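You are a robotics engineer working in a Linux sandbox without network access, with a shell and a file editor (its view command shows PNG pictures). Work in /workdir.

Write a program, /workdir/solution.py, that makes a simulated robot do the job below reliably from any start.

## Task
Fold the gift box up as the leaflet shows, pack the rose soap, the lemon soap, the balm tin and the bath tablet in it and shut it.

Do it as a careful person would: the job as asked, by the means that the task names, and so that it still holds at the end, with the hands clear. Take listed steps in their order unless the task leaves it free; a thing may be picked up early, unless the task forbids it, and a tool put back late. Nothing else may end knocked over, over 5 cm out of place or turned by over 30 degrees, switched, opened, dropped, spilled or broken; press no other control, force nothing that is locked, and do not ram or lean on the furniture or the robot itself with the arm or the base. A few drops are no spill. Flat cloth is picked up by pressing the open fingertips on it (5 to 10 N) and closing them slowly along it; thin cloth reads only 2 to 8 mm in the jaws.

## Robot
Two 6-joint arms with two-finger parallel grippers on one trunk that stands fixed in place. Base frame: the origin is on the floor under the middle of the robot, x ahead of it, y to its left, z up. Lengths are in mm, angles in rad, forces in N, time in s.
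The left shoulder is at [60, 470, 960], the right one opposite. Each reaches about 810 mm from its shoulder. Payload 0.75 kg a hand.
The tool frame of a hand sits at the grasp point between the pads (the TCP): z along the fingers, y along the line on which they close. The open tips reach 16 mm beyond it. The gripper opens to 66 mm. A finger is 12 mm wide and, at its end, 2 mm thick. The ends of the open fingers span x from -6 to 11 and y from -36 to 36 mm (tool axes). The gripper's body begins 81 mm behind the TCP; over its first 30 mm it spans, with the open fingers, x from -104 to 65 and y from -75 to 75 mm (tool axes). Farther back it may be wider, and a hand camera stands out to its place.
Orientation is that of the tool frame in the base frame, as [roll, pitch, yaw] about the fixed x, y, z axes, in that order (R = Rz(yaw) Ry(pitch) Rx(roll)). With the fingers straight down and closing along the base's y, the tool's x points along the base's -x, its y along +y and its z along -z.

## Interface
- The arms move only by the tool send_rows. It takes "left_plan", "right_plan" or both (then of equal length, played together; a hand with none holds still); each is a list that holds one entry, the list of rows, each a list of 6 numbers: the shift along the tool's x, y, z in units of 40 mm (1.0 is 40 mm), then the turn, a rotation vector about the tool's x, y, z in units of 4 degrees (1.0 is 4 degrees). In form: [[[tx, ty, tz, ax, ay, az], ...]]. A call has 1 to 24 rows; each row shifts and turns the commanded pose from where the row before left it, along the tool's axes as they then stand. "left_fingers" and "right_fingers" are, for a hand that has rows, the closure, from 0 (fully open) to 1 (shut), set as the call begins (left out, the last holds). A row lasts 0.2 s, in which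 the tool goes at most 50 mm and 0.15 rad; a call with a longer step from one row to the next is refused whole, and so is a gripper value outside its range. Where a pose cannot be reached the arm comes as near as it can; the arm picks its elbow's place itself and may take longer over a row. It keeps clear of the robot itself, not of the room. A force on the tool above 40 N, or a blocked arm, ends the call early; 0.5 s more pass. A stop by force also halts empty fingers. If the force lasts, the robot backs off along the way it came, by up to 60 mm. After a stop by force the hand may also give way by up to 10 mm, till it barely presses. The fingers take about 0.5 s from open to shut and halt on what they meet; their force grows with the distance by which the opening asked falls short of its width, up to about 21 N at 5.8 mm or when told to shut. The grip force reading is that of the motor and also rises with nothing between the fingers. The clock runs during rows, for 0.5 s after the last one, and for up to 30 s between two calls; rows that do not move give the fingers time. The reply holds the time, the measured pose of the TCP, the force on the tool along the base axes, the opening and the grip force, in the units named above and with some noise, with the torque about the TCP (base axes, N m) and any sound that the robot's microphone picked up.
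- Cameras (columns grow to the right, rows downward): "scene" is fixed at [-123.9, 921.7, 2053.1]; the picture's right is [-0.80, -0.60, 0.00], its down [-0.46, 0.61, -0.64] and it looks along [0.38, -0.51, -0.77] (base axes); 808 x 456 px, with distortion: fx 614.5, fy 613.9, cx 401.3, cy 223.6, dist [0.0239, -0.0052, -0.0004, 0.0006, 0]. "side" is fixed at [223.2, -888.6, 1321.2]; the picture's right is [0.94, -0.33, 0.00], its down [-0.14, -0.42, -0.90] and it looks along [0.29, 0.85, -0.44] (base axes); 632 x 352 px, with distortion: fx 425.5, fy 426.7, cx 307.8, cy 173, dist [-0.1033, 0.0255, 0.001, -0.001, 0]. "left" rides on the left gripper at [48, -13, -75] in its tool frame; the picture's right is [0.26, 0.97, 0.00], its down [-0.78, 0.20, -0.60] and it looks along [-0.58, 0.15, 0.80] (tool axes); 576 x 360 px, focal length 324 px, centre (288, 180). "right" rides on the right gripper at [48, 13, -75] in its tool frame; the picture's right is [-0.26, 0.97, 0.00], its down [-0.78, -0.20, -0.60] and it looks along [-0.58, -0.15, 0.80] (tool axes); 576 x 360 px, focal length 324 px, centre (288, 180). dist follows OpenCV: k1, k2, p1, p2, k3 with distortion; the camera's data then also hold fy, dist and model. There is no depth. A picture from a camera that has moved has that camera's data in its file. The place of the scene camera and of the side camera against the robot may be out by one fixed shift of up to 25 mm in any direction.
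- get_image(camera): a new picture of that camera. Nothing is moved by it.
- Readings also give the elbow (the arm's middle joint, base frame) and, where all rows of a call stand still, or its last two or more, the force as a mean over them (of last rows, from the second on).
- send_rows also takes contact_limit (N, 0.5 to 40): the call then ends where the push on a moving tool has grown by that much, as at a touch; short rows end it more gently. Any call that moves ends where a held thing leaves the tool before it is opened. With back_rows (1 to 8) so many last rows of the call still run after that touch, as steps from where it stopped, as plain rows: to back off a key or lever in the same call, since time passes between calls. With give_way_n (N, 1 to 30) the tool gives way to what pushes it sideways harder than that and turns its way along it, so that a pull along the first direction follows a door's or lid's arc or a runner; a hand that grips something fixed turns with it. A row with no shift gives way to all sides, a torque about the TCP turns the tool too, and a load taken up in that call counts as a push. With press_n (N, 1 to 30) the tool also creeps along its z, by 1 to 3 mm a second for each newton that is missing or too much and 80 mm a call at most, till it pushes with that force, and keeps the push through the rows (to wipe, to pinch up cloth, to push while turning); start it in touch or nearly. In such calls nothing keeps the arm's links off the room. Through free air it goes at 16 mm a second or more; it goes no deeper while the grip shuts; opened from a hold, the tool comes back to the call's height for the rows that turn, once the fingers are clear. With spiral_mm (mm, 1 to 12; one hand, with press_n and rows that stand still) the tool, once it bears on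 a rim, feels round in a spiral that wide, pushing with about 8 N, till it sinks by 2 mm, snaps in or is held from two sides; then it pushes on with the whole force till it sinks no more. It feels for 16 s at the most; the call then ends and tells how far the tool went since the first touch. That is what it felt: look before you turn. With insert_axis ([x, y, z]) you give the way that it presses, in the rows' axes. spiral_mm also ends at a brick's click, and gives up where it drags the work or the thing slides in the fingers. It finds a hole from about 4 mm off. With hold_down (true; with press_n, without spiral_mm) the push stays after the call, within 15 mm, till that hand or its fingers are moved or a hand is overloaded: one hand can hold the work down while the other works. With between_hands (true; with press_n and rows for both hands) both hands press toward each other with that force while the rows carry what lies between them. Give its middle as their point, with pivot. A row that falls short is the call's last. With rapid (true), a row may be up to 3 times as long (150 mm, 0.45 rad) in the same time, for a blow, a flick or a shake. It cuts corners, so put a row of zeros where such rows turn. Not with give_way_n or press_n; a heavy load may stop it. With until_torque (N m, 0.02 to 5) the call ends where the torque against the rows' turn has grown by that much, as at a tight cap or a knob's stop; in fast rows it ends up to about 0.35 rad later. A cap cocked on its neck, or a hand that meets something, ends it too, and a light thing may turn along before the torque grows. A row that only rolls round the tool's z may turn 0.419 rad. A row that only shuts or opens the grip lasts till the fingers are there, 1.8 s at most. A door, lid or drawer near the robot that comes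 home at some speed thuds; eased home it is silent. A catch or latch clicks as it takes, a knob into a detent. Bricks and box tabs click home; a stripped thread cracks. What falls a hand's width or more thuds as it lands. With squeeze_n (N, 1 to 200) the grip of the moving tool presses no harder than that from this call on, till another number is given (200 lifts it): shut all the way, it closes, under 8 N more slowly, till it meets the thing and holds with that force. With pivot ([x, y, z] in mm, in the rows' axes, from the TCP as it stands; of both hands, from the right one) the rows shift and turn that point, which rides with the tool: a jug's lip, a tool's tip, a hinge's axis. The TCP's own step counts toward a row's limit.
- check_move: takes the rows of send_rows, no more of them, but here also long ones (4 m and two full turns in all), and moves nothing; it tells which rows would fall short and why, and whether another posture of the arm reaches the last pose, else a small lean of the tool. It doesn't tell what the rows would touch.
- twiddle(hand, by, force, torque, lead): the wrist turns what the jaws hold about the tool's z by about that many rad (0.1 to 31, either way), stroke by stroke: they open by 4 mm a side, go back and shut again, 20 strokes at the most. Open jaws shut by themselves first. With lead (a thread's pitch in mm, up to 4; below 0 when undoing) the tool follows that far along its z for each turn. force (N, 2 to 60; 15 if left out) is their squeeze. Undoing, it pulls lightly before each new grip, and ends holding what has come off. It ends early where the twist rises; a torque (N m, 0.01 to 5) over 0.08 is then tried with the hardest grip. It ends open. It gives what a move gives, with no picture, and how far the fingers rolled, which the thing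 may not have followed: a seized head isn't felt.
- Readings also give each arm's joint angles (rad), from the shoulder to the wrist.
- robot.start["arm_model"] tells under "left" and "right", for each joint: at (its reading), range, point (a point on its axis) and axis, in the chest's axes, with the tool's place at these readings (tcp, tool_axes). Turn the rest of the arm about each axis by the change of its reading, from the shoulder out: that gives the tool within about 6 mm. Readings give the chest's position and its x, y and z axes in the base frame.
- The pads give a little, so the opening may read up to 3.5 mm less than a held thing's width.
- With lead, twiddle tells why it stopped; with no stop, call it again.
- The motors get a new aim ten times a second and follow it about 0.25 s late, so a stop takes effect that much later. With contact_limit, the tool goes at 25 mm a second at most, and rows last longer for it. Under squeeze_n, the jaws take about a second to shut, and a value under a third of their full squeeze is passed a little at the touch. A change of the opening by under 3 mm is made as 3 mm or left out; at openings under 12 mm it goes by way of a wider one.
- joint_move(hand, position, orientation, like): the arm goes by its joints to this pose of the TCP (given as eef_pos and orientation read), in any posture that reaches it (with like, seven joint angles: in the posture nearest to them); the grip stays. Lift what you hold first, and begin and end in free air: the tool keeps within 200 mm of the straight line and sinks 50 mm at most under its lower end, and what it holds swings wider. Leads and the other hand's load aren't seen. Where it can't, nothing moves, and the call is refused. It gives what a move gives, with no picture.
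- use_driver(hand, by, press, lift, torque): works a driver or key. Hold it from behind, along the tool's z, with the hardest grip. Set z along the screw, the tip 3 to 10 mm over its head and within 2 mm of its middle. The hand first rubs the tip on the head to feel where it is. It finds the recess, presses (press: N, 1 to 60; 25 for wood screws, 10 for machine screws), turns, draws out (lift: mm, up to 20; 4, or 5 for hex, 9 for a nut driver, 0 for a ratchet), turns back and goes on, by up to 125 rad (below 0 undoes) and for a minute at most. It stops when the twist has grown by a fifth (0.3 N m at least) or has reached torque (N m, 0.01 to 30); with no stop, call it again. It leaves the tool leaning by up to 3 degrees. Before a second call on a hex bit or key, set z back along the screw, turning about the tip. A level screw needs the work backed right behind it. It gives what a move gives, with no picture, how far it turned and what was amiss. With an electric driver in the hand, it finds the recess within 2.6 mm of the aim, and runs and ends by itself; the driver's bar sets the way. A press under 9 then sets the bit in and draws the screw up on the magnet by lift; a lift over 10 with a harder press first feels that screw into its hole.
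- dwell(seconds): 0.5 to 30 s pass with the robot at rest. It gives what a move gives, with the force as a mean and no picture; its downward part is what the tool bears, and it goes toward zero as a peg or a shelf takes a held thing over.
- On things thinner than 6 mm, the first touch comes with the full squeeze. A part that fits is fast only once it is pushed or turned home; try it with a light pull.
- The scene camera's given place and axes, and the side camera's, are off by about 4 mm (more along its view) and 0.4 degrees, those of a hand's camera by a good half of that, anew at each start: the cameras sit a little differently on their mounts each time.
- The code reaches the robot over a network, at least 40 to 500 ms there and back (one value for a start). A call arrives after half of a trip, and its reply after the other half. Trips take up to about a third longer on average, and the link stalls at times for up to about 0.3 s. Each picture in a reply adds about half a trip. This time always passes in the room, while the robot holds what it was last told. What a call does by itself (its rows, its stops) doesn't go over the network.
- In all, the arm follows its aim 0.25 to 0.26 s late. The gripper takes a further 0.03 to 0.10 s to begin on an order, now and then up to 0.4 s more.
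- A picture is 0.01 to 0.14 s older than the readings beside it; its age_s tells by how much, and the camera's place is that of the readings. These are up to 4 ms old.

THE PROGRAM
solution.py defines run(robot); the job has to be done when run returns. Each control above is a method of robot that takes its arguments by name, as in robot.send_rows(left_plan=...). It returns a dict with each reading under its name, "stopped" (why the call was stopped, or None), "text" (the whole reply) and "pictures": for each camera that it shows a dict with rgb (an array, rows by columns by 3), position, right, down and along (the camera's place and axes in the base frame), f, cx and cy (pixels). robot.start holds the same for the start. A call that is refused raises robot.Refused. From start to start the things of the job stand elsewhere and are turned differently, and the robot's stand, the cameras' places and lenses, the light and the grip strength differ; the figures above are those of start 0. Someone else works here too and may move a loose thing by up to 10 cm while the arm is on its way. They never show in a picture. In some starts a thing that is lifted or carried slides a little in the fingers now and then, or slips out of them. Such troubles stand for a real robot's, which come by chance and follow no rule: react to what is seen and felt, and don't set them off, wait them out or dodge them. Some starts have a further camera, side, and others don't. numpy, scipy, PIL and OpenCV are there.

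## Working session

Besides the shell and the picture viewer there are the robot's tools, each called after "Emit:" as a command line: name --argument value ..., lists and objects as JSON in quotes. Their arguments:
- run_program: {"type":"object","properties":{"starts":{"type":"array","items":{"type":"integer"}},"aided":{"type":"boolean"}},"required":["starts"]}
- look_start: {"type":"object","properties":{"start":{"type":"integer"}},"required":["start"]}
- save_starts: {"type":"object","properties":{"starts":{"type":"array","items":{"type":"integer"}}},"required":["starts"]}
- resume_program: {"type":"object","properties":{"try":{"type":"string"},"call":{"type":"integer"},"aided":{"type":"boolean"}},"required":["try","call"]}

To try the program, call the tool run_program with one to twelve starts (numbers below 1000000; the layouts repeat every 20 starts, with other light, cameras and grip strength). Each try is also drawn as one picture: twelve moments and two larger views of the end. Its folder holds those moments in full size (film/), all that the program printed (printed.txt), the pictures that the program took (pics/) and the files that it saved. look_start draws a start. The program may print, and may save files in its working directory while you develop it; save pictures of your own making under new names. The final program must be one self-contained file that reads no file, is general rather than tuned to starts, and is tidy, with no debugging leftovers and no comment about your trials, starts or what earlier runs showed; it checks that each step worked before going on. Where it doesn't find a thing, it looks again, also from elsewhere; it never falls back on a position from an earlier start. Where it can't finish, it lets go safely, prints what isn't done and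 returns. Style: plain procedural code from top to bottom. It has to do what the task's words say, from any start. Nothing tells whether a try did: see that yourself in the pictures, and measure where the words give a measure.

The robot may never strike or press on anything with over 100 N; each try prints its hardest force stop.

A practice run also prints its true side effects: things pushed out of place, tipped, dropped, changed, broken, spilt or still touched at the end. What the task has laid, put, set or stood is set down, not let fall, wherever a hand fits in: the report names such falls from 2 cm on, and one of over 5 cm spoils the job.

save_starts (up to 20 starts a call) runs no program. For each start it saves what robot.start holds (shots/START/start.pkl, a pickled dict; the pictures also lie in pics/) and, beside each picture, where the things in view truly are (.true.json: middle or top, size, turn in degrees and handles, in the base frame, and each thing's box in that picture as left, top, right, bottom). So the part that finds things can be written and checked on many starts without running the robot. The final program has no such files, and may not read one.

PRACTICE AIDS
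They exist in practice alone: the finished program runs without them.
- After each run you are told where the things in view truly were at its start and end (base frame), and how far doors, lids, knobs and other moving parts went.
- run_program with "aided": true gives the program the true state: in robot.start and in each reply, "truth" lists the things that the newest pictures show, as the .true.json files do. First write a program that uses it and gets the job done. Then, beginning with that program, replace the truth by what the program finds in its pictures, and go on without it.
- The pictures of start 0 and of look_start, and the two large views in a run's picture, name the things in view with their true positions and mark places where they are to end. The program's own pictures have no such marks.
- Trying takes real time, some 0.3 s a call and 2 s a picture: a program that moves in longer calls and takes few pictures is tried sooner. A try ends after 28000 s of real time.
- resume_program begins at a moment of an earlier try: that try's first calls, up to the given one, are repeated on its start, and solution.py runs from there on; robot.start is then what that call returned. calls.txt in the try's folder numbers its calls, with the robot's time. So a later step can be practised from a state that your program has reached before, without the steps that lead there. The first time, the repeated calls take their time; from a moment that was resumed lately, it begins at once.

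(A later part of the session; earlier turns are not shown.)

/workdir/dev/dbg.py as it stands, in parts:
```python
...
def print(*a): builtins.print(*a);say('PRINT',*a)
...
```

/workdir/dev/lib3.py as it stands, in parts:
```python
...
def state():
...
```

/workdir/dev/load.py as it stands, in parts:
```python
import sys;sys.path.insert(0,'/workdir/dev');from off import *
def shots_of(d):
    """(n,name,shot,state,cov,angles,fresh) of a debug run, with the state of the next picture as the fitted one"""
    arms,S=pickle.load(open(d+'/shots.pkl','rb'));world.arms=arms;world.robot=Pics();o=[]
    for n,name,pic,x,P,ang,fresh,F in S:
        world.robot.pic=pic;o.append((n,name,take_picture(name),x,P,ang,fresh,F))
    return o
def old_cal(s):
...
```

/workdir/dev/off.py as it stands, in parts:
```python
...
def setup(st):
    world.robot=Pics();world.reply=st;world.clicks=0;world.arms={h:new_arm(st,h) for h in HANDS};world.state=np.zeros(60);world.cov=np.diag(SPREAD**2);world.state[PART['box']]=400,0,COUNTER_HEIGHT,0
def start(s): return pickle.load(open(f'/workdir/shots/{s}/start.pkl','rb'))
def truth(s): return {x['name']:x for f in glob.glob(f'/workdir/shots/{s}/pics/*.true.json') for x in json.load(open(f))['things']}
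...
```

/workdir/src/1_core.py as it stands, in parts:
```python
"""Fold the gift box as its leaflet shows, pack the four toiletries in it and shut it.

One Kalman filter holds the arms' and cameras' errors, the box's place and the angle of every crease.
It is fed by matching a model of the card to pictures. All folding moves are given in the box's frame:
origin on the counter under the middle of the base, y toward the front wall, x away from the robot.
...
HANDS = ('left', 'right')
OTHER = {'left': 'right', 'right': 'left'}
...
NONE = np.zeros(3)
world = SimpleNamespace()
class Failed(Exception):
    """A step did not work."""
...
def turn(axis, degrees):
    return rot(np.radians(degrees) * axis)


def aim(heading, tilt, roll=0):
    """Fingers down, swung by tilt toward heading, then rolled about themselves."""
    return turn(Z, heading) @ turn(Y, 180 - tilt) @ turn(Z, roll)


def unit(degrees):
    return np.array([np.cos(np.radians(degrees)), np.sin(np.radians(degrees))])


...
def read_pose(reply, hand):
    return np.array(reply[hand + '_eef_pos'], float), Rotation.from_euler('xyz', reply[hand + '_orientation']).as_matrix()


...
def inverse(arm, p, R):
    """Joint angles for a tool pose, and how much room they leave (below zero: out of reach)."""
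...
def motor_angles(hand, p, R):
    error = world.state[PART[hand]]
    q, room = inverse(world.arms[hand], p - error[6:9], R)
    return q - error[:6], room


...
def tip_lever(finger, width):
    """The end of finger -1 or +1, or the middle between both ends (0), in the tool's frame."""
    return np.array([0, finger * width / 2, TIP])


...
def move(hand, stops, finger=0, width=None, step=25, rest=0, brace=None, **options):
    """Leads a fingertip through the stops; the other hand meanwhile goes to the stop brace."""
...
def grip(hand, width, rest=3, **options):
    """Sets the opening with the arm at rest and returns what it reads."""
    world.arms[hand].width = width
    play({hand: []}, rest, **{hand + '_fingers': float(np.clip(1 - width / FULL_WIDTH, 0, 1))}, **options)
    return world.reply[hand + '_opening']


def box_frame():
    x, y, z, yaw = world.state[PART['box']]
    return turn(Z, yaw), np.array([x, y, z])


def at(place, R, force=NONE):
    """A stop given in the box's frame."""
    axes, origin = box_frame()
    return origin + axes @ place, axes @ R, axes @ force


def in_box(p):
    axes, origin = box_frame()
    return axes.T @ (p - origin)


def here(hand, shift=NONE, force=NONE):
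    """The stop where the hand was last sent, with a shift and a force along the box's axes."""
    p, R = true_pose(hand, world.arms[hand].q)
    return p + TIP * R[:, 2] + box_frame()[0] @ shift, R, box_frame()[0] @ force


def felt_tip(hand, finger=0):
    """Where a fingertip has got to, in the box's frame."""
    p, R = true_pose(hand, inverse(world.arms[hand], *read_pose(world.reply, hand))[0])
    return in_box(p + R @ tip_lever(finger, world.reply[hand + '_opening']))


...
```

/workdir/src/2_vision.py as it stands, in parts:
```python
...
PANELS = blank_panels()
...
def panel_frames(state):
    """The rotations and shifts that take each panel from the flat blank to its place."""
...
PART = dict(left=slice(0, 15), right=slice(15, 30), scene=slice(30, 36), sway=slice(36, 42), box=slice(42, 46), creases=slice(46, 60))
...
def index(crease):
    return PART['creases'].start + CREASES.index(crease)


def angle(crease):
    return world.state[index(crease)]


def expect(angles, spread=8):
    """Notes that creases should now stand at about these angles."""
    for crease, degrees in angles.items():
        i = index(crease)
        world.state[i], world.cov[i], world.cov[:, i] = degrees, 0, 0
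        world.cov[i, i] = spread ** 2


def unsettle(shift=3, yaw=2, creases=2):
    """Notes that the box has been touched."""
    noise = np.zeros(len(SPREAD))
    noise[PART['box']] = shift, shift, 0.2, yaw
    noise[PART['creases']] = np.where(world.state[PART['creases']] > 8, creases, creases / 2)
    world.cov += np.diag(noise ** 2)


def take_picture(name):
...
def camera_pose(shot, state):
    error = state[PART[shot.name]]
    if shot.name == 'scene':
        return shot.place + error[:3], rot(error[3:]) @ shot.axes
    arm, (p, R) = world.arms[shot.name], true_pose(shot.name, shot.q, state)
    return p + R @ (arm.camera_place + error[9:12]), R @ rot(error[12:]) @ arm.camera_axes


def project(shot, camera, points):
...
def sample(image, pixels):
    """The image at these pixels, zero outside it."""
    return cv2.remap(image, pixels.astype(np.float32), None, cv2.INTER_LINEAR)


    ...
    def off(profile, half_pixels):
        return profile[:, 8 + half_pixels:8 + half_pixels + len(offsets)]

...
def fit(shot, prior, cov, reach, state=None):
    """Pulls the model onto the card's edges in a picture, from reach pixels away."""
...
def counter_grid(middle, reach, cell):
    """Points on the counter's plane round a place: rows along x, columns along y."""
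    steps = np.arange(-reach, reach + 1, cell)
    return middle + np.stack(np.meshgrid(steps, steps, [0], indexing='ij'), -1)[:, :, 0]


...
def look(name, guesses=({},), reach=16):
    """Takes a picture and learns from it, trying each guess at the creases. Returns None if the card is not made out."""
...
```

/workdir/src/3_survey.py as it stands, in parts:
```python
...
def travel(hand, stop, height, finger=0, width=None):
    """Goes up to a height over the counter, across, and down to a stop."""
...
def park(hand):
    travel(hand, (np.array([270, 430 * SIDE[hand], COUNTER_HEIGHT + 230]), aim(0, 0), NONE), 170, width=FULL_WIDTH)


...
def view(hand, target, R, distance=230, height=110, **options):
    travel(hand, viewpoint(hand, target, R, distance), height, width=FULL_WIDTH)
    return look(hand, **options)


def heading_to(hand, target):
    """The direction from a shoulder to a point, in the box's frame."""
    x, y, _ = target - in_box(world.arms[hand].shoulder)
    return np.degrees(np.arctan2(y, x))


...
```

```bash
cd /workdir; cat > src/4_things.py <<'E'
# ---------------------------------------------------------------- the toiletries and the counter

# Hue and its tolerance, least saturation, and the length and width of the coloured part.
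THINGS = {'rose soap': (345, 24, 0.08, 52, 36), 'lemon soap': (55, 14, 0.2, 52, 36),
          'balm tin': (220, 14, 0.25, 30, 30), 'bath tablet': (280, 24, 0.15, 42, 42)}
THING_HEIGHT = 18


def spot(shot, name, middle, reach):
    """Where a thing lies within reach of a point on the counter: its place and the heading of its length, or None."""
    hue, tolerance, saturation, length, width = THINGS[name]
    cell = 1 if reach < 200 else 2
    grid = counter_grid(middle, reach, cell)
    grey = shot.rgb[(shot.card < 0) & (np.ptp(shot.rgb, axis=2) < 0.18 * shot.light)]
    balance = np.median(grey / grey.mean(1, keepdims=True), 0) if len(grey) > 500 else 1
    hsv = cv2.cvtColor(cv2.GaussianBlur(shot.rgb, (0, 0), 0.8) / np.float32(255 * balance), cv2.COLOR_RGB2HSV)
    coloured = np.float32((np.abs((hsv[..., 0] - hue + 180) % 360 - 180) < tolerance) & (hsv[..., 1] > saturation) & (hsv[..., 2] > 0.2))
    mask = sample(coloured, project(shot, shot.camera, grid + THING_HEIGHT * Z)) > 0.5
    if name != 'balm tin':
        mask &= sample(coloured, project(shot, shot.camera, grid + 3 * Z)) > 0.5
    mask = cv2.morphologyEx(np.uint8(mask), cv2.MORPH_OPEN, np.ones((3, 3)))
    mask = cv2.morphologyEx(mask, cv2.MORPH_CLOSE, np.ones((7, 7)))
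    best = (0.3 if shot.name in HANDS else 0.6, None)
    for contour in cv2.findContours(mask, cv2.RETR_EXTERNAL, cv2.CHAIN_APPROX_NONE)[0]:
        points = grid[contour[:, 0, 1], contour[:, 0, 0], :2].astype(np.float32)
        centre, (a, b), heading = cv2.minAreaRect(points)
        area = cv2.contourArea(cv2.convexHull(points)) / (length * width * (0.95 if length > width else 0.785))
        misfit = abs(max(a, b) / length - 1) + abs(min(a, b) / width - 1) + abs(area - 1) / 2
        if misfit < best[0]:
            best = (misfit, (np.array([*centre, middle[2]]), heading + 90 * (a < b) if length > width else None))
    world.misfit = best[0]
    return best[1]


E
cat > /tmp/t.py <<'E'
import sys;sys.path.insert(0,'/workdir/dev');from load import *
C=pickle.load(open('/tmp/C.pkl','rb'))
def rep(sh,T,n,mid,reach):
    c=np.array(T[n]['centre']);px=project(sh,sh.camera,counter_grid(c,25,25))
    vis=(px>0).all() and (px<sh.size).all() and np.median(sample(sh.light,px))>60 and sample(sh.light,px).min()>30
    r=spot(sh,n,mid,reach)
    if r is None: return '-' if not vis else 'MISS'
    return f"{(r[0]-c)[:2].round().astype(int).tolist()}{'' if r[1] is None else '%.0f'%((r[1]-T[n]['yaw']+90)%180-90)}/{world.misfit:.2f}".replace(' ','')
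for s,(shots,x) in C.items():
    T=truth(s%20)
    for n in THINGS: print(s,n,*[r for r in [rep(sh,T,n,x[42:45]+(0,280,0),190) for sh in shots] if r!='-'])
for s in range(20):
    st=start(s);setup(st);world.robot.pic=st['pictures']['scene'];T=truth(s);b=T['gift box'];world.state[42:46]=*b['centre'][:2],838,b['yaw']%360-180;world.cov[42:46,42:46]=np.eye(4)*.2
    sh=take_picture('scene');r=fit(sh,world.state,world.cov,16);sh.camera=camera_pose(sh,r.state)
    print(s,*[rep(sh,T,n,r.state[42:45]+(0,280,0),190) for n in THINGS if n in T])
E
python3 /tmp/t.py
```

```text
0 rose soap [-1,-2]-0/0.21 [-3,-9]9/0.22 [-1,-4]-1/0.17
0 lemon soap [-1,-1]1/0.08 [0,-1]1/0.04 [-1,-2]0/0.15 [-1,-2]1/0.06 [1,-3]2/0.02
0 balm tin MISS [-2,-2]/0.25 MISS
0 bath tablet
4 rose soap [-6,-8]-3/0.09
4 lemon soap [-4,-1]0/0.08 [-3,-1]1/0.07 [-1,-5]2/0.06 [-2,-6]-7/0.22
4 balm tin [-1,0]/0.27
4 bath tablet [-3,-6]/0.12
5 rose soap [-3,1]7/0.22
5 lemon soap [-1,-3]1/0.13 [1,-6]-1/0.17
5 balm tin [0,1]/0.19 [0,1]/0.22 [1,0]/0.23
5 bath tablet [-1,-2]/0.10 [1,-2]/0.17
36 rose soap [0,-3]2/0.26 [-2,-6]2/0.09 [1,-3]-2/0.26 [1,-5]-1/0.22
36 lemon soap [0,-3]-1/0.10 [0,-3]1/0.08 [1,-5]-1/0.08
36 balm tin MISS MISS MISS [2,2]/0.29
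36 bath tablet [0,-2]/0.05 [1,0]/0.25 [1,1]/0.22
0 [-1,2]1/0.28 [-1,2]-1/0.11 [1,-1]/0.39 [0,2]/0.09
1 [-2,0]-0/0.16 [-2,1]-1/0.01 [-1,-1]/0.37 [-2,0]/0.03
2 [3,-7]-4/0.07 [0,-2]-5/0.36 [0,-1]/0.07 [1,-3]/0.23
3 [0,1]0/0.07 [-1,1]-2/0.24 [-1,-1]/0.29 [-1,1]/0.05
4 [3,-3]-1/0.09 [1,0]1/0.44 [0,0]/0.35 [0,-2]/0.12
5 [0,-2]10/0.35 [1,-1]-3/0.24 [2,0]/0.40 -
6 [3,-5]-1/0.17 [1,-3]-2/0.36 [0,1]/0.28 [1,1]/0.21
7 [1,3]1/0.10 [1,3]-1/0.09 [1,-1]/0.11 [1,1]/0.06
8 [-2,0]3/0.09 [-1,2]-2/0.04 [0,-1]/0.38 [0,0]/0.12
9 [-1,1]-0/0.03 [-2,0]-2/0.30 [-3,0]/0.33 [-3,-1]/0.03
10 - [-2,-2]3/0.24 MISS [0,0]/0.06
11 [2,-5]1/0.09 [1,-3]-0/0.27 [0,0]/0.07 [0,0]/0.22
12 [-1,0]-2/0.26 [0,0]0/0.13 [0,0]/0.33 [-1,0]/0.03
13 - - [1,-1]/0.56 MISS
14 [0,-4]-0/0.09 [0,-3]1/0.04 [3,1]/0.48 [0,-2]/0.06
15 [0,3]-2/0.24 [2,2]2/0.03 [0,0]/0.34 [0,0]/0.05
16 [0,1]2/0.15 [1,0]-1/0.02 [2,-2]/0.42 [2,1]/0.06
17 [-2,1]1/0.05 [0,1]0/0.17 [1,-1]/0.39 [0,0]/0.12
18 [1,-1]-4/0.46 [2,-1]-2/0.09 [0,0]/0.32 [1,1]/0.03
19 [-2,-4]3/0.08 - [0,1]/0.30 -
```

```bash
cd /workdir; cat > /tmp/t.py <<'E'
import sys;sys.path.insert(0,'/workdir/dev');from load import *
C=pickle.load(open('/tmp/C.pkl','rb'));rows=[]
for s,(shots,x) in C.items():
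    T=truth(s%20);ims=[]
    for n in THINGS:
      k=0
      for sh in shots:
        c=np.array(T[n]['centre']);px=project(sh,sh.camera,counter_grid(c,25,25))
        if (px>0).all() and (px<sh.size).all() and sample(sh.light,px).min()>30 and k<2:
            k+=1;g=counter_grid(c+(0,0,9),45,.7)[:128,:128];im=sample(sh.rgb,project(sh,sh.camera,g))[...,::-1].astype(np.uint8).copy();r=spot(sh,n,x[42:45]+(0,280,0),190)
            def box(c_,yaw,col):
                L,W=THINGS[n][3:];P=np.array([(a*L/2,b*W/2,0) for a,b in((1,1),(1,-1),(-1,-1),(-1,1))])@turn(Z,yaw).T+c_-g[0,0];cv2.polylines(im,[np.int32(P[:,1::-1]/.7)],True,col,1)
            box(c,T[n]['yaw'],(0,255,0))
            if r: box(r[0],r[1] or 0,(0,0,255))
            ims.append(im)
    rows.append(np.hstack((ims+[ims[0]*0]*8)[:8]))
cv2.imwrite('v/a.png',np.vstack(rows))
E
python3 /tmp/t.py
```

```text
(no output)
```

View /workdir/v/a.png

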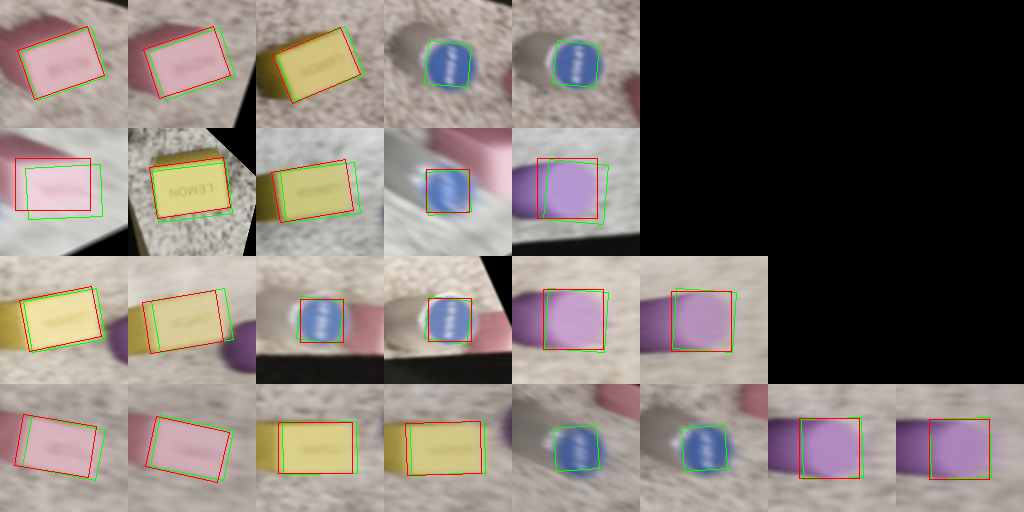

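```bash
cd /workdir; python3 - <<'E'
s=open('src/4_things.py').read()
s=s.replace("grid + 3 * Z","grid + Z").replace("np.ones((7, 7)))","np.ones((1 + 12 // cell,) * 2))").replace("(220, 14, 0.25, 30, 30)","(220, 14, 0.22, 31, 31)")
s+='''def find_edge(shots):
    """The x of the counter's front edge: where the light stone begins, seen from above it."""
    middle = box_frame()[1]
    grid = counter_grid(middle - (110, 0, 0), 330, 3)[70:150]
    steps = []
    for shot in shots:
        pixels = project(shot, camera_pose(shot, world.state), grid)
        light, card = sample(shot.light, pixels), sample(shot.card, pixels)
        stone = np.median(light[50:][card[50:] < -0.9]) if np.sum(card[50:] < -0.9) > 100 else np.inf
        is_stone = (light > 0.72 * stone) & (card < -0.5)
        is_floor = (light < 0.72 * stone) & (light > 0) & (card < 0.5)
        steps.append([np.sum(is_floor[i - 6:i].all(0) & (is_stone[i:i + 6].mean(0) > 0.6) & is_stone[i]) for i in range(6, 74)])
    world.steps = np.array(steps)
    return grid[6 + np.argmax(np.convolve(np.sum(steps, 0), [1, 2, 1], 'same')), 0, 0]


'''
open('src/4_things.py','w').write(s)
E
cat > /tmp/t.py <<'E'
import sys;sys.path.insert(0,'/workdir/dev');from load import *
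for d in sorted(glob.glob('runs/076*')):
    S=shots_of(d);world.state=S[-1][3];e=find_edge([s[2] for s in S[1:9]]);print(d,e,e-world.state[42],[(int(v.argmax()*3-212),int(v.max())) for v in world.steps])
for s in (0,4,5,36):
    shots,x=old_cal(s);e=find_edge(shots);print(s,e,[(int(v.argmax()*3-212),int(v.max()),int(sh.camera[0][0]-e)) for v,sh in zip(world.steps,shots) if v.max()>10])
ims=[]
for s in range(20):
    st=start(s);setup(st);world.robot.pic=st['pictures']['scene'];T=truth(s);b=T['gift box'];world.state[42:46]=*b['centre'][:2],838,b['yaw']%360-180;world.cov[42:46,42:46]=np.eye(4)*.2
    sh=take_picture('scene');r=fit(sh,world.state,world.cov,16);world.state=r.state;e=find_edge([sh]);print(s,round(e),round(world.state[42]-e),world.steps.max(),end=' | ')
    g=counter_grid(np.array([e+150,100,838]),620,2.5)[160:345];im=sample(sh.rgb,project(sh,camera_pose(sh,r.state),g))[...,::-1].astype(np.uint8).copy();im[28,::3]=(0,0,255)
    for y in(0,300,400): im[:,int((y+520)/2.5)][::4]=(255,0,255)
    im=im[::-1,::-1].copy();cv2.putText(im,str(s),(2,14),0,.5,(0,255,255),2);ims.append(im)
cv2.imwrite('v/a.png',np.vstack([np.hstack(ims[i:i+3]+[ims[0]*0]*(i==18)) for i in range(0,20,3)]))
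E
python3 /tmp/t.py
```

```text
runs/076_start38 247.53018251845833 -140.0 [(-137, 10), (-152, 84), (-212, 0), (-212, 0), (-140, 24), (-140, 66), (-140, 20), (-212, 0)]
runs/076_start5 254.3194509885899 -152.0 [(-152, 24), (-161, 89), (-212, 0), (-32, 3), (-152, 14), (-164, 50), (-152, 25), (-212, 0)]
0 358.8440118193604 [(-170, 110, 3), (-173, 38, 3), (-173, 20, 95), (-173, 78, 149), (-173, 72, 222), (-173, 16, 97), (-176, 39, 180)]
4 209.9738738050046 [(-71, 11, -53), (-134, 25, 36), (-125, 46, 12), (-29, 11, 8), (-110, 20, -19), (-125, 57, 48), (-134, 77, 50), (-125, 43, 111), (-128, 71, 145), (-125, 28, -45), (-128, 19, 144), (-125, 69, 179), (-125, 41, 162), (-128, 37, 133), (-125, 61, 165), (-128, 20, 74), (-125, 64, 180)]
5 257.94773359525806 [(-152, 77, 126), (-152, 39, 127), (-152, 15, 11), (-170, 80, 200), (-203, 64, 38), (-164, 98, 189), (-164, 121, 181), (-152, 14, 124), (-152, 17, 96), (-152, 29, 39), (-152, 29, 4), (-152, 59, -23), (-188, 75, 98), (-161, 56, 187), (-152, 13, -47), (-155, 55, 195), (-152, 17, -21), (-164, 26, 148)]
36 357.8329868143457 [(-125, 13, 194), (-188, 18, -12), (-125, 12, 46), (-125, 34, 119), (-125, 18, 118), (-125, 43, -53), (-125, 29, -54), (-164, 16, 45), (-125, 40, 59), (-125, 98, 92)]
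0 356 176 209 | 1 356 173 84 | 2 241 143 102 | 3 206 176 123 | 4 207 128 151 | 5 258 152 110 | 6 208 158 188 | 7 201 209 143 | 8 357 149 33 | 9 207 125 38 | 10 257 179 116 | 11 218 161 75 | 12 308 152 90 | 13 257 131 47 | 14 358 152 110 | 15 307 176 129 | 16 358 125 43 | 17 255 128 95 | 18 257 140 113 | 19 306 128 86 | 
```

View /workdir/v/a.png

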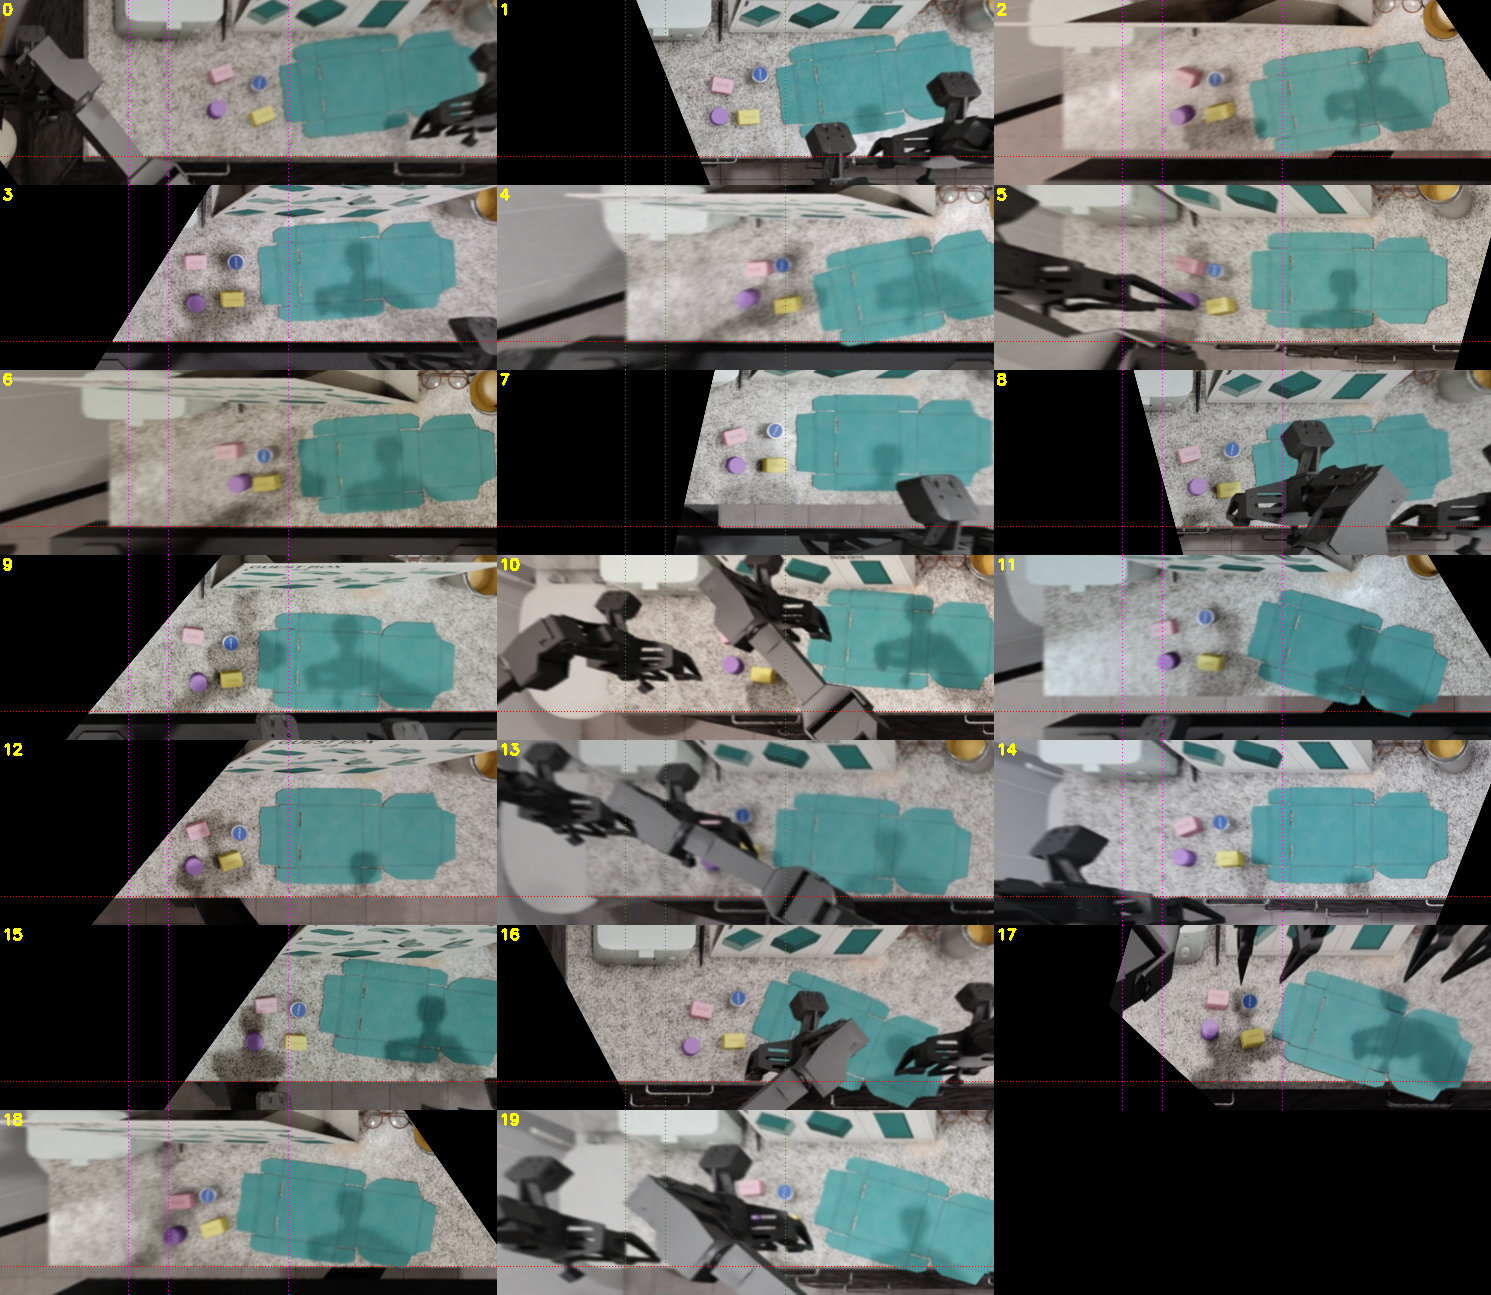

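```bash
cd /workdir; python3 - <<'E'
s=open('src/4_things.py').read()
s=s[:s.index('def find_edge')]+'''def find_edge(shots):
    """The x of the counter's front edge, where its speckled stone begins."""
    grid = counter_grid(box_frame()[1] - (160, 0, 0), 330, 2)[125:200]
    votes = np.zeros(len(grid))
    for shot in shots:
        pixels = project(shot, camera_pose(shot, world.state), grid)
        light, card = sample(shot.light, pixels), sample(shot.card, pixels)
        speckle = cv2.blur(np.abs(np.diff(light, axis=1, prepend=0)), (9, 1)) / (light + 20)
        for i in range(7, len(grid) - 7):
            stone, floor = slice(i, i + 6), slice(i - 7, i - 1)
            votes[i] += np.sum((card[stone].mean(0) < -0.6) & (card[floor].max(0) < 0.5) & (light[floor].min(0) > 0)
                               & (speckle[stone].min(0) > 1.5 * np.median(speckle[floor], 0))
                               & (light[i:i + 2].mean(0) > 1.12 * light[i - 3:i - 1].mean(0)))
    world.votes = votes
    if votes.max() < 20:
        raise Failed("the counter's edge was not found")
    return grid[np.argmax(votes), 0, 0] - 1


'''
open('src/4_things.py','w').write(s)
E
cat > /tmp/t.py <<'E'
import sys;sys.path.insert(0,'/workdir/dev');from load import *
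def second():
    v=world.votes.copy();k=v.argmax();m=v[k];v[max(k-4,0):k+5]=0;return int(m),int(v.max())
for d in sorted(glob.glob('runs/076*')):
    S=shots_of(d);world.state=S[-1][3];e=find_edge([s[2] for s in S[1:9]]);print(d,e,e-world.state[42],second())
for s in (0,4,5,36):
    shots,x=old_cal(s)
    for k in range(3): e=find_edge(shots[k::3]);print(s,round(e),second(),end=' | ')
for s in range(20):
    st=start(s);setup(st);world.robot.pic=st['pictures']['scene'];T=truth(s);b=T['gift box'];world.state[42:46]=*b['centre'][:2],838,b['yaw']%360-180;world.cov[42:46,42:46]=np.eye(4)*.2
    sh=take_picture('scene');r=fit(sh,world.state,world.cov,16);world.state=r.state
    try: e=find_edge([sh]);print(s,round(e),second(),end=' | ')
    except Failed: print(s,'none',end=' | ')
E
python3 /tmp/t.py
cat > src/5_fold.py <<'E'
# ---------------------------------------------------------------- holding and shifting the box

def placed(panel, angles=None):
    """The rotation and shift that take a panel from the flat blank to its place in the box's frame, with some creases set anew."""
    state = world.state.copy()
    state[PART['box']] = 0
    for crease, degrees in (angles or {}).items():
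        state[index(crease)] = degrees
    Rs, ts = panel_frames(state)
    return Rs[list(PANELS).index(panel)], ts[list(PANELS).index(panel)]


def low_corner(R):
    """From the middle of a fingertip's end to its lowest corner."""
    return R[:, 0] * np.interp(R[2, 0], (-0.05, 0.05), (11, -6))


def settle(hand):
    """Takes the place where the hand has got to as the place where it should be."""
    world.arms[hand].q = inverse(world.arms[hand], *read_pose(world.reply, hand))[0]


def hold_down(hand, place, R, force=22, width=50):
    """Presses the fingertips on the card, unless they already press."""
    if np.linalg.norm(world.arms[hand].force) > 0:
        return
    place = place - low_corner(R)
    travel(hand, at(place + 20 * Z, R), 100, width=width)
    move(hand, [at(place + 2 * Z, R), at(place - Z, R), at(place, R, -force * Z)], step=6)
    unsettle(4, 2)


def let_go(hand):
    if np.linalg.norm(world.arms[hand].force) > 0:
        settle(hand)
        move(hand, [here(hand), here(hand, 8 * Z), here(hand, 70 * Z)], step=12)
        unsettle(5, 2)


def braced(hand, force, weight=22):
    """The stop at which the hand that holds the box down also meets a sideways force."""
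    return here(hand, force=-0.6 * force * (1, 1, 0) - weight * Z)


def drag_blank(hand, goal):
    """Slides the flat blank to a place under the pressed fingertips."""
    for _ in range(4):
        shift = in_box(np.array([*goal, 0])) * (1, 1, 0)
        if np.linalg.norm(shift) < 12:
            return
        R, way = aim(heading_to(hand, NONE), 20), shift / np.linalg.norm(shift)
        hold_down(hand, np.array([0, -60, 3]), R, 14)
        move(hand, [here(hand, force=5 * way - 14 * Z), here(hand, shift, 5 * way - 14 * Z), here(hand, shift, -14 * Z)], step=12)
        let_go(hand)
        world.state[PART['box']][:2] = goal
        unsettle(10, 4)
        observe(hand, (-20, 0, 0), aim(heading_to(hand, NONE), 10), 280)
    if np.linalg.norm(world.state[PART['box']][:2] - goal) > 25:
        raise Failed('the flat box would not slide')


def carry(hand, place, R, goal, slack=10):
    """Takes a standing wall between the fingers and slides the box square onto a place."""
    for _ in range(4):
        x, y, z, yaw = world.state[PART['box']]
        if np.hypot(x - goal[0], y - goal[1]) < slack and abs(yaw) < 3:
            return
        travel(hand, at(place + 40 * Z, R), 100, width=44)
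        move(hand, [at(place, R)], step=15)
        grip(hand, 0)
        world.state[PART['box']] = *goal, z, 0
        move(hand, [at(place, R)], step=12, rest=1)
        grip(hand, 44, 2)
        move(hand, [at(place + 60 * Z, R)])
        unsettle(8, 5)
        observe(hand, place * (0.5, 0.5, 0), R)
    if np.linalg.norm(world.state[PART['box']][:2] - goal) > 2 * slack:
        raise Failed('the box would not be moved')


def observe(hand, target, R, distance=220, guesses=({},)):
    """Looks at the box with a hand's camera; if it is not made out, with the scene camera and then from farther off."""
    target = np.array(target, float)
    if view(hand, target, R, distance, guesses=guesses):
        return
    look('scene', guesses)
    if not view(hand, target * 0.5, R, distance + 80, guesses=guesses):
        raise Failed('the box was lost from sight')


def each(crease, angles):
    return [{crease: degrees} for degrees in angles]


# ---------------------------------------------------------------- sides and ears

def lift_edge(hand, panel, rim, R, push, torque, angles, width=50):
    """Presses a finger's pad against a flat panel's edge and leads that edge up round the crease."""
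    _, point, axis, _ = PANELS[panel]
    out = np.cross(Z, (*axis, 0))
    finger, length, rim = np.sign(R[:, 1] @ out), (np.array(rim) - point) @ out[:2], np.array([*rim, -low_corner(R)[2]])
    travel(hand, at(rim + 8 * out + 25 * Z, R), 80, finger, width)
    move(hand, [at(rim + 8 * out + 3 * Z, R), at(rim + 8 * out - Z, R, -8 * Z), at(rim + 8 * out, R, -3 * Z),
                at(rim - 2 * out, R, -3 * out - 3 * Z)], finger, step=4)
    move(hand, [at(rim, R, -push * out - 3 * Z)], finger, step=4, rest=1, brace=braced(OTHER[hand], -push * out))
    start = rim + out * np.clip((felt_tip(hand, finger) - rim) @ out, -5, 5)

    def arc(degrees, effort=1, clear=0):
        cos, sin = unit(degrees)
        along, normal = cos * out + sin * Z, cos * Z - sin * out
        bend = torque * np.interp(degrees, (0, 17, 30, 45), (0, 1, 0.7, 0.5)) / length * 1000
        force = effort * (bend * normal - np.interp(degrees, (25, 45), (push, min(push, 9))) * along) - 3 * max(0, 1 - degrees / 10) * Z
        return start - length * out + (length + clear) * along, R, force

    reached = 0
    for degrees in angles:
        move(hand, [at(*arc(a)) for a in np.linspace(reached, degrees, 7)[1:]], finger, step=6, brace=braced(OTHER[hand], arc(degrees)[2]))
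        reached = degrees
        if (felt_tip(hand, finger) - arc(degrees)[0]) @ out < -14:
            settle(hand)
            move(hand, [here(hand), here(hand, 30 * Z + 10 * out)], step=10, brace=braced(OTHER[hand], NONE))
            break
    else:
        move(hand, [at(*arc(reached, 0.3)), at(*arc(reached - 12, 0, 6)), at(*arc(reached - 28, 0, 14))], finger, step=6,
             brace=braced(OTHER[hand], NONE))
    unsettle()
    expect({panel: 0.55 * (reached - 10)}, 10)


def side_pose(s):
    """The right hand's pose for the near (-1) or the far (1) side: leaning back, its pads along the crease."""
    R = turn(X, 20) @ aim(90 + 90 * s, 6, 90 * s)
    return R @ turn(Z, 10 * s * np.sign(R[2, 0] * R[0, 1]))


def bend_side(name, s, end):
    """Pushes a side that has begun to rise right over, so that it springs back to about upright."""
    R, start, length, radius = side_pose(s), angle(name), 43, 30
    finger, drop = np.sign(R[0, 1] * s), min(length - radius, length * unit(start)[1] - 1)

    def arc(degrees, effort=1):
        cos, sin = unit(degrees)
        along, normal = np.array([s * cos, 0, sin]), np.array([-s * sin, 0, cos])
        p = length * along - np.interp(degrees, (45, 80), (drop, length - radius)) * Z if degrees < 90 else radius * along
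        torque = np.interp(degrees, (30, 130, end), (0.06, 0.13, 0.7))
        return at((76.5 * s, -62, 1.5 - low_corner(R)[2]) + p - 1.5 * normal, R, effort * normal * torque * 1000 / radius)

    outward = box_frame()[0] @ (s * X)
    travel('right', (arc(start)[0] + 10 * outward + 20 * Z, arc(start)[1], NONE), 80, finger, 50)
    move('right', [(arc(start)[0] + 10 * outward, arc(start)[1], NONE)] + [arc(a) for a in np.r_[np.arange(start, 140, 10), 140:end:4, end]],
         finger, step=6, rest=1)
    move('right', [arc(150, 0.3), arc(130, 0.5), arc(110, 0.2), arc(90, 0), arc(70, 0), at((101 * s, -62, 75), R)], finger, step=10)
    unsettle()
    expect({name: 85}, 10)


def fold_side(name, s):
    R = side_pose(s)
    hold_down('left', np.array([-15 * s, 23, 3]), aim(-90, 42))
    for attempt in range(6):
        observe('right', (85 * s, -25, 15), R, guesses=each(name, (0, 22, 50, 85)))
        if angle(name) > 81 - attempt:
            let_go('left')
            return
        if angle(name) < 13:
            lift_edge('right', name, (119.5 * s, -20), R, 14 + attempt, 0.2, (12, 24, 36, 50))
        else:
            bend_side(name, s, 163)
    raise Failed(f'the {name} side would not stand')


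def ear_pose(end):
    return turn(X, -22 * end) @ aim(0, 0, 90 * end)


def bend_ear(hand, s, end, narrowest):
    """Swings an ear in round its upright crease and pinches it back toward its side."""
    R = ear_pose(end)
    inner = np.sign(-s * R[0, 1])

    def stop(inward, outward, up=0, lean=0):
        return at((s * (76.5 - inward), end * (78.3 + outward), 10 + up), turn(s * Y, lean) @ R)

    travel(hand, stop(-44, 38, 50, 10), 90, -inner, 54)
    move(hand, [stop(*p, 0, 10) for p in ((-44, 28), (-22, 32), (0, 38), (20, 34), (34, 18), (38, 0))], -inner, step=10)
    move(hand, [stop(34, 18, 0, 10), stop(20, 40, 15, 10), stop(15, 50, 45, 5), stop(-40, 52, 45)], -inner, step=15)
    move(hand, [stop(*p) for p in ((12, 42), (28, 28), (37, 10), (36, -4), (34, -12))], inner, step=8)
    for p, width, rest in (((-3, -16), 42, 0), ((-2, -28), 28, 0), ((-2, -32), narrowest, 1), ((-2, -28), 28, 0), ((-6, -16), 46, 0)):
        move(hand, [stop(*p)], -inner, width, step=5, rest=rest)
    move(hand, [stop(-10, -10), stop(-10, 16), stop(-10, 30, 55)], -inner, step=10)
    unsettle()


def fold_ears(hand, end):
    """Folds in both back ears (end -1) or both front ears (end 1)."""
    if hand == 'right':
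        hold_down('left', np.array([0, 23, 3]), aim(-90, 42))
    else:
        hold_down('right', np.array([0, -36, 3]), aim(90, 40), width=0)
    for side, s in (('near', -1), ('far', 1)):
        name = side + (' front ear' if end > 0 else ' back ear')
        for attempt in range(4):
            observe(hand, (50 * s, 80 * end, 25), ear_pose(end), guesses=each(name, (0, 30, 60, 85)))
            if angle(name) > 76 - 3 * attempt:
                break
            bend_ear(hand, s, end, 12)
            expect({name: 85}, 10)
        else:
            raise Failed(f'the {name} would not stay in')


E
cat > dev/dry.py <<'E'
import sys;sys.path.insert(0,'/workdir/dev');from off import *;import off,fake
st=start(5);M=SimpleNamespace()
def _look(*a,**k): return True
off.look=_look
_plan=off.plan
def plan2(hand,stops,finger,width,step):
    for p,R,F in stops:
        q,room=motor_angles(hand,p-R@tip_lever(finger,width),R)
        if room<M.room: M.room=room;M.why=(hand[0],in_box(p).round().astype(int).tolist(),np.degrees(q).round().astype(int).tolist())
    return _plan(hand,stops,finger,width,200)
off.plan=plan2
off.play=lambda *a,**k:True
off.felt_tip=lambda h,f=0:in_box(here(h)[0]+here(h)[1][:,1]*f*world.arms[h].width/2)
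off.settle=lambda h:0
def grid(name,f,xs,ys,ang={},yaw=0,why=None):
    print(name,'   y=',ys)
    for x in xs:
        o=[]
        for y in ys:
            setup(st);world.state[42:46]=x,y,838,yaw;expect(ang);M.room=9
            for h in HANDS: park(h)
            try: f()
            except Failed as e:
                if 'reach' not in str(e): print(e)
            o.append('%4d'%max(-99,M.room*100))
            if why==(x,y): w=M.why
        print('  x',x,*o)
    if why: print('   ',w)
E
cat > /tmp/t.py <<'E'
import sys;sys.path.insert(0,'/workdir/dev');from dry import *
ys=[-230,-200,-170,-140,-110,-80,-50,-20,10,40,70]
for yaw in(-21,0,11): grid('near %d'%yaw,lambda:fold_side('near',-1),(345,400,450,500),ys,yaw=yaw,why=(500,-140))
grid('far',lambda:fold_side('far',1),(340,390,420),ys,why=(420,-110))
grid('back ears',lambda:fold_ears('right',-1),(340,390,420),ys,why=(420,-20))
grid('front ears',lambda:fold_ears('left',1),(340,390,420),ys,why=(420,-80))
E
python3 /tmp/t.py
```

```text
runs/076_start38 246.53018251845833 -141.0 (229, 17)
runs/076_start5 253.3194509885899 -153.0 (194, 26)
0 359 (291, 9) | 0 357 (383, 19) | 0 357 (281, 6) | 4 206 (131, 25) | 4 208 (209, 12) | 4 208 (87, 11) | 5 259 (259, 11) | 5 257 (377, 13) | 5 257 (402, 19) | 36 358 (168, 13) | 36 356 (45, 5) | 36 356 (60, 8) | 0 none | 1 none | 2 257 (73, 2) | 3 201 (26, 1) | 4 none | 5 257 (47, 5) | 6 203 (189, 1) | 7 257 (140, 26) | 8 none | 9 203 (51, 0) | 10 none | 11 254 (38, 6) | 12 309 (215, 0) | 13 none | 14 none | 15 306 (212, 2) | 16 none | 17 none | 18 256 (140, 0) | 19 none | near -21    y= [-230, -200, -170, -140, -110, -80, -50, -20, 10, 40, 70]
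  x 345  -41  -24   -8    2   14   29   40   45   50   50   32
  x 400  -62  -46  -30  -15   -6    4   18   31   43   39   22
  x 450  -82  -67  -52  -38  -24  -11   -3    5   17   26    9
  x 500  -99  -89  -75  -62  -49  -36  -24  -12   -2    2    0
    ('l', [15, 15, 30], [42, 73, 11, 39, 80, -70])
near 0    y= [-230, -200, -170, -140, -110, -80, -50, -20, 10, 40, 70]
  x 345  -13   -1   12   28   31   33   35   38   42   44   46
  x 400  -32  -15   -4    8   23   37   41   43   47   51   46
  x 450  -51  -35  -19   -4    1   15   28   40   51   47   31
  x 500  -71  -56  -42  -27  -14   -6    3   15   26   29   14
    ('l', [15, 15, 30], [45, 73, 11, 31, 67, -50])
near 11    y= [-230, -200, -170, -140, -110, -80, -50, -20, 10, 40, 70]
  x 345   -3    5   22   34   29   25   24   23   24   26   28
  x 400  -21   -4    4   20   35   37   35   34   34   36   38
  x 450  -39  -23   -7    0   14   29   42   45   44   45   31
  x 500  -58  -43  -28  -13   -4    6   18   31   34   21    8
    ('l', [15, 15, 30], [47, 72, 11, 24, 61, -37])
far    y= [-230, -200, -170, -140, -110, -80, -50, -20, 10, 40, 70]
  x 340   -2    7   24   40   39   36   29   17    4    4   -9
  x 390  -18   -6    7   23   24   14    4    6   -5  -18  -32
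  x 420  -28  -11    0   12    8   12    2   -8  -20  -33  -46
    ('r', [105, -17, 110], [-29, 46, 38, -20, 91, 51])
back ears    y= [-230, -200, -170, -140, -110, -80, -50, -20, 10, 40, 70]
  x 340   -6    2   19   26   24   23   24   25   28   31   27
  x 390  -23   -6    2   17   29   28   29   30   24   13    8
  x 420  -33  -17   -1    6   20   32   25   17   13    3   -7
    ('r', [120, -116, 90], [-27, 44, 47, -24, 87, 61])
front ears    y= [-230, -200, -170, -140, -110, -80, -50, -20, 10, 40, 70]
  x 340   -2  -25  -11   -1   14   23   33   29   26   24   23
  x 390   -9   -3  -33  -20   -7    4   15   21   30   29   28
  x 420  -19   -2  -48  -35  -22  -11    0   10   14   22   30
    ('l', [120, 116, 60], [36, 66, 11, 24, 97, -48])
```

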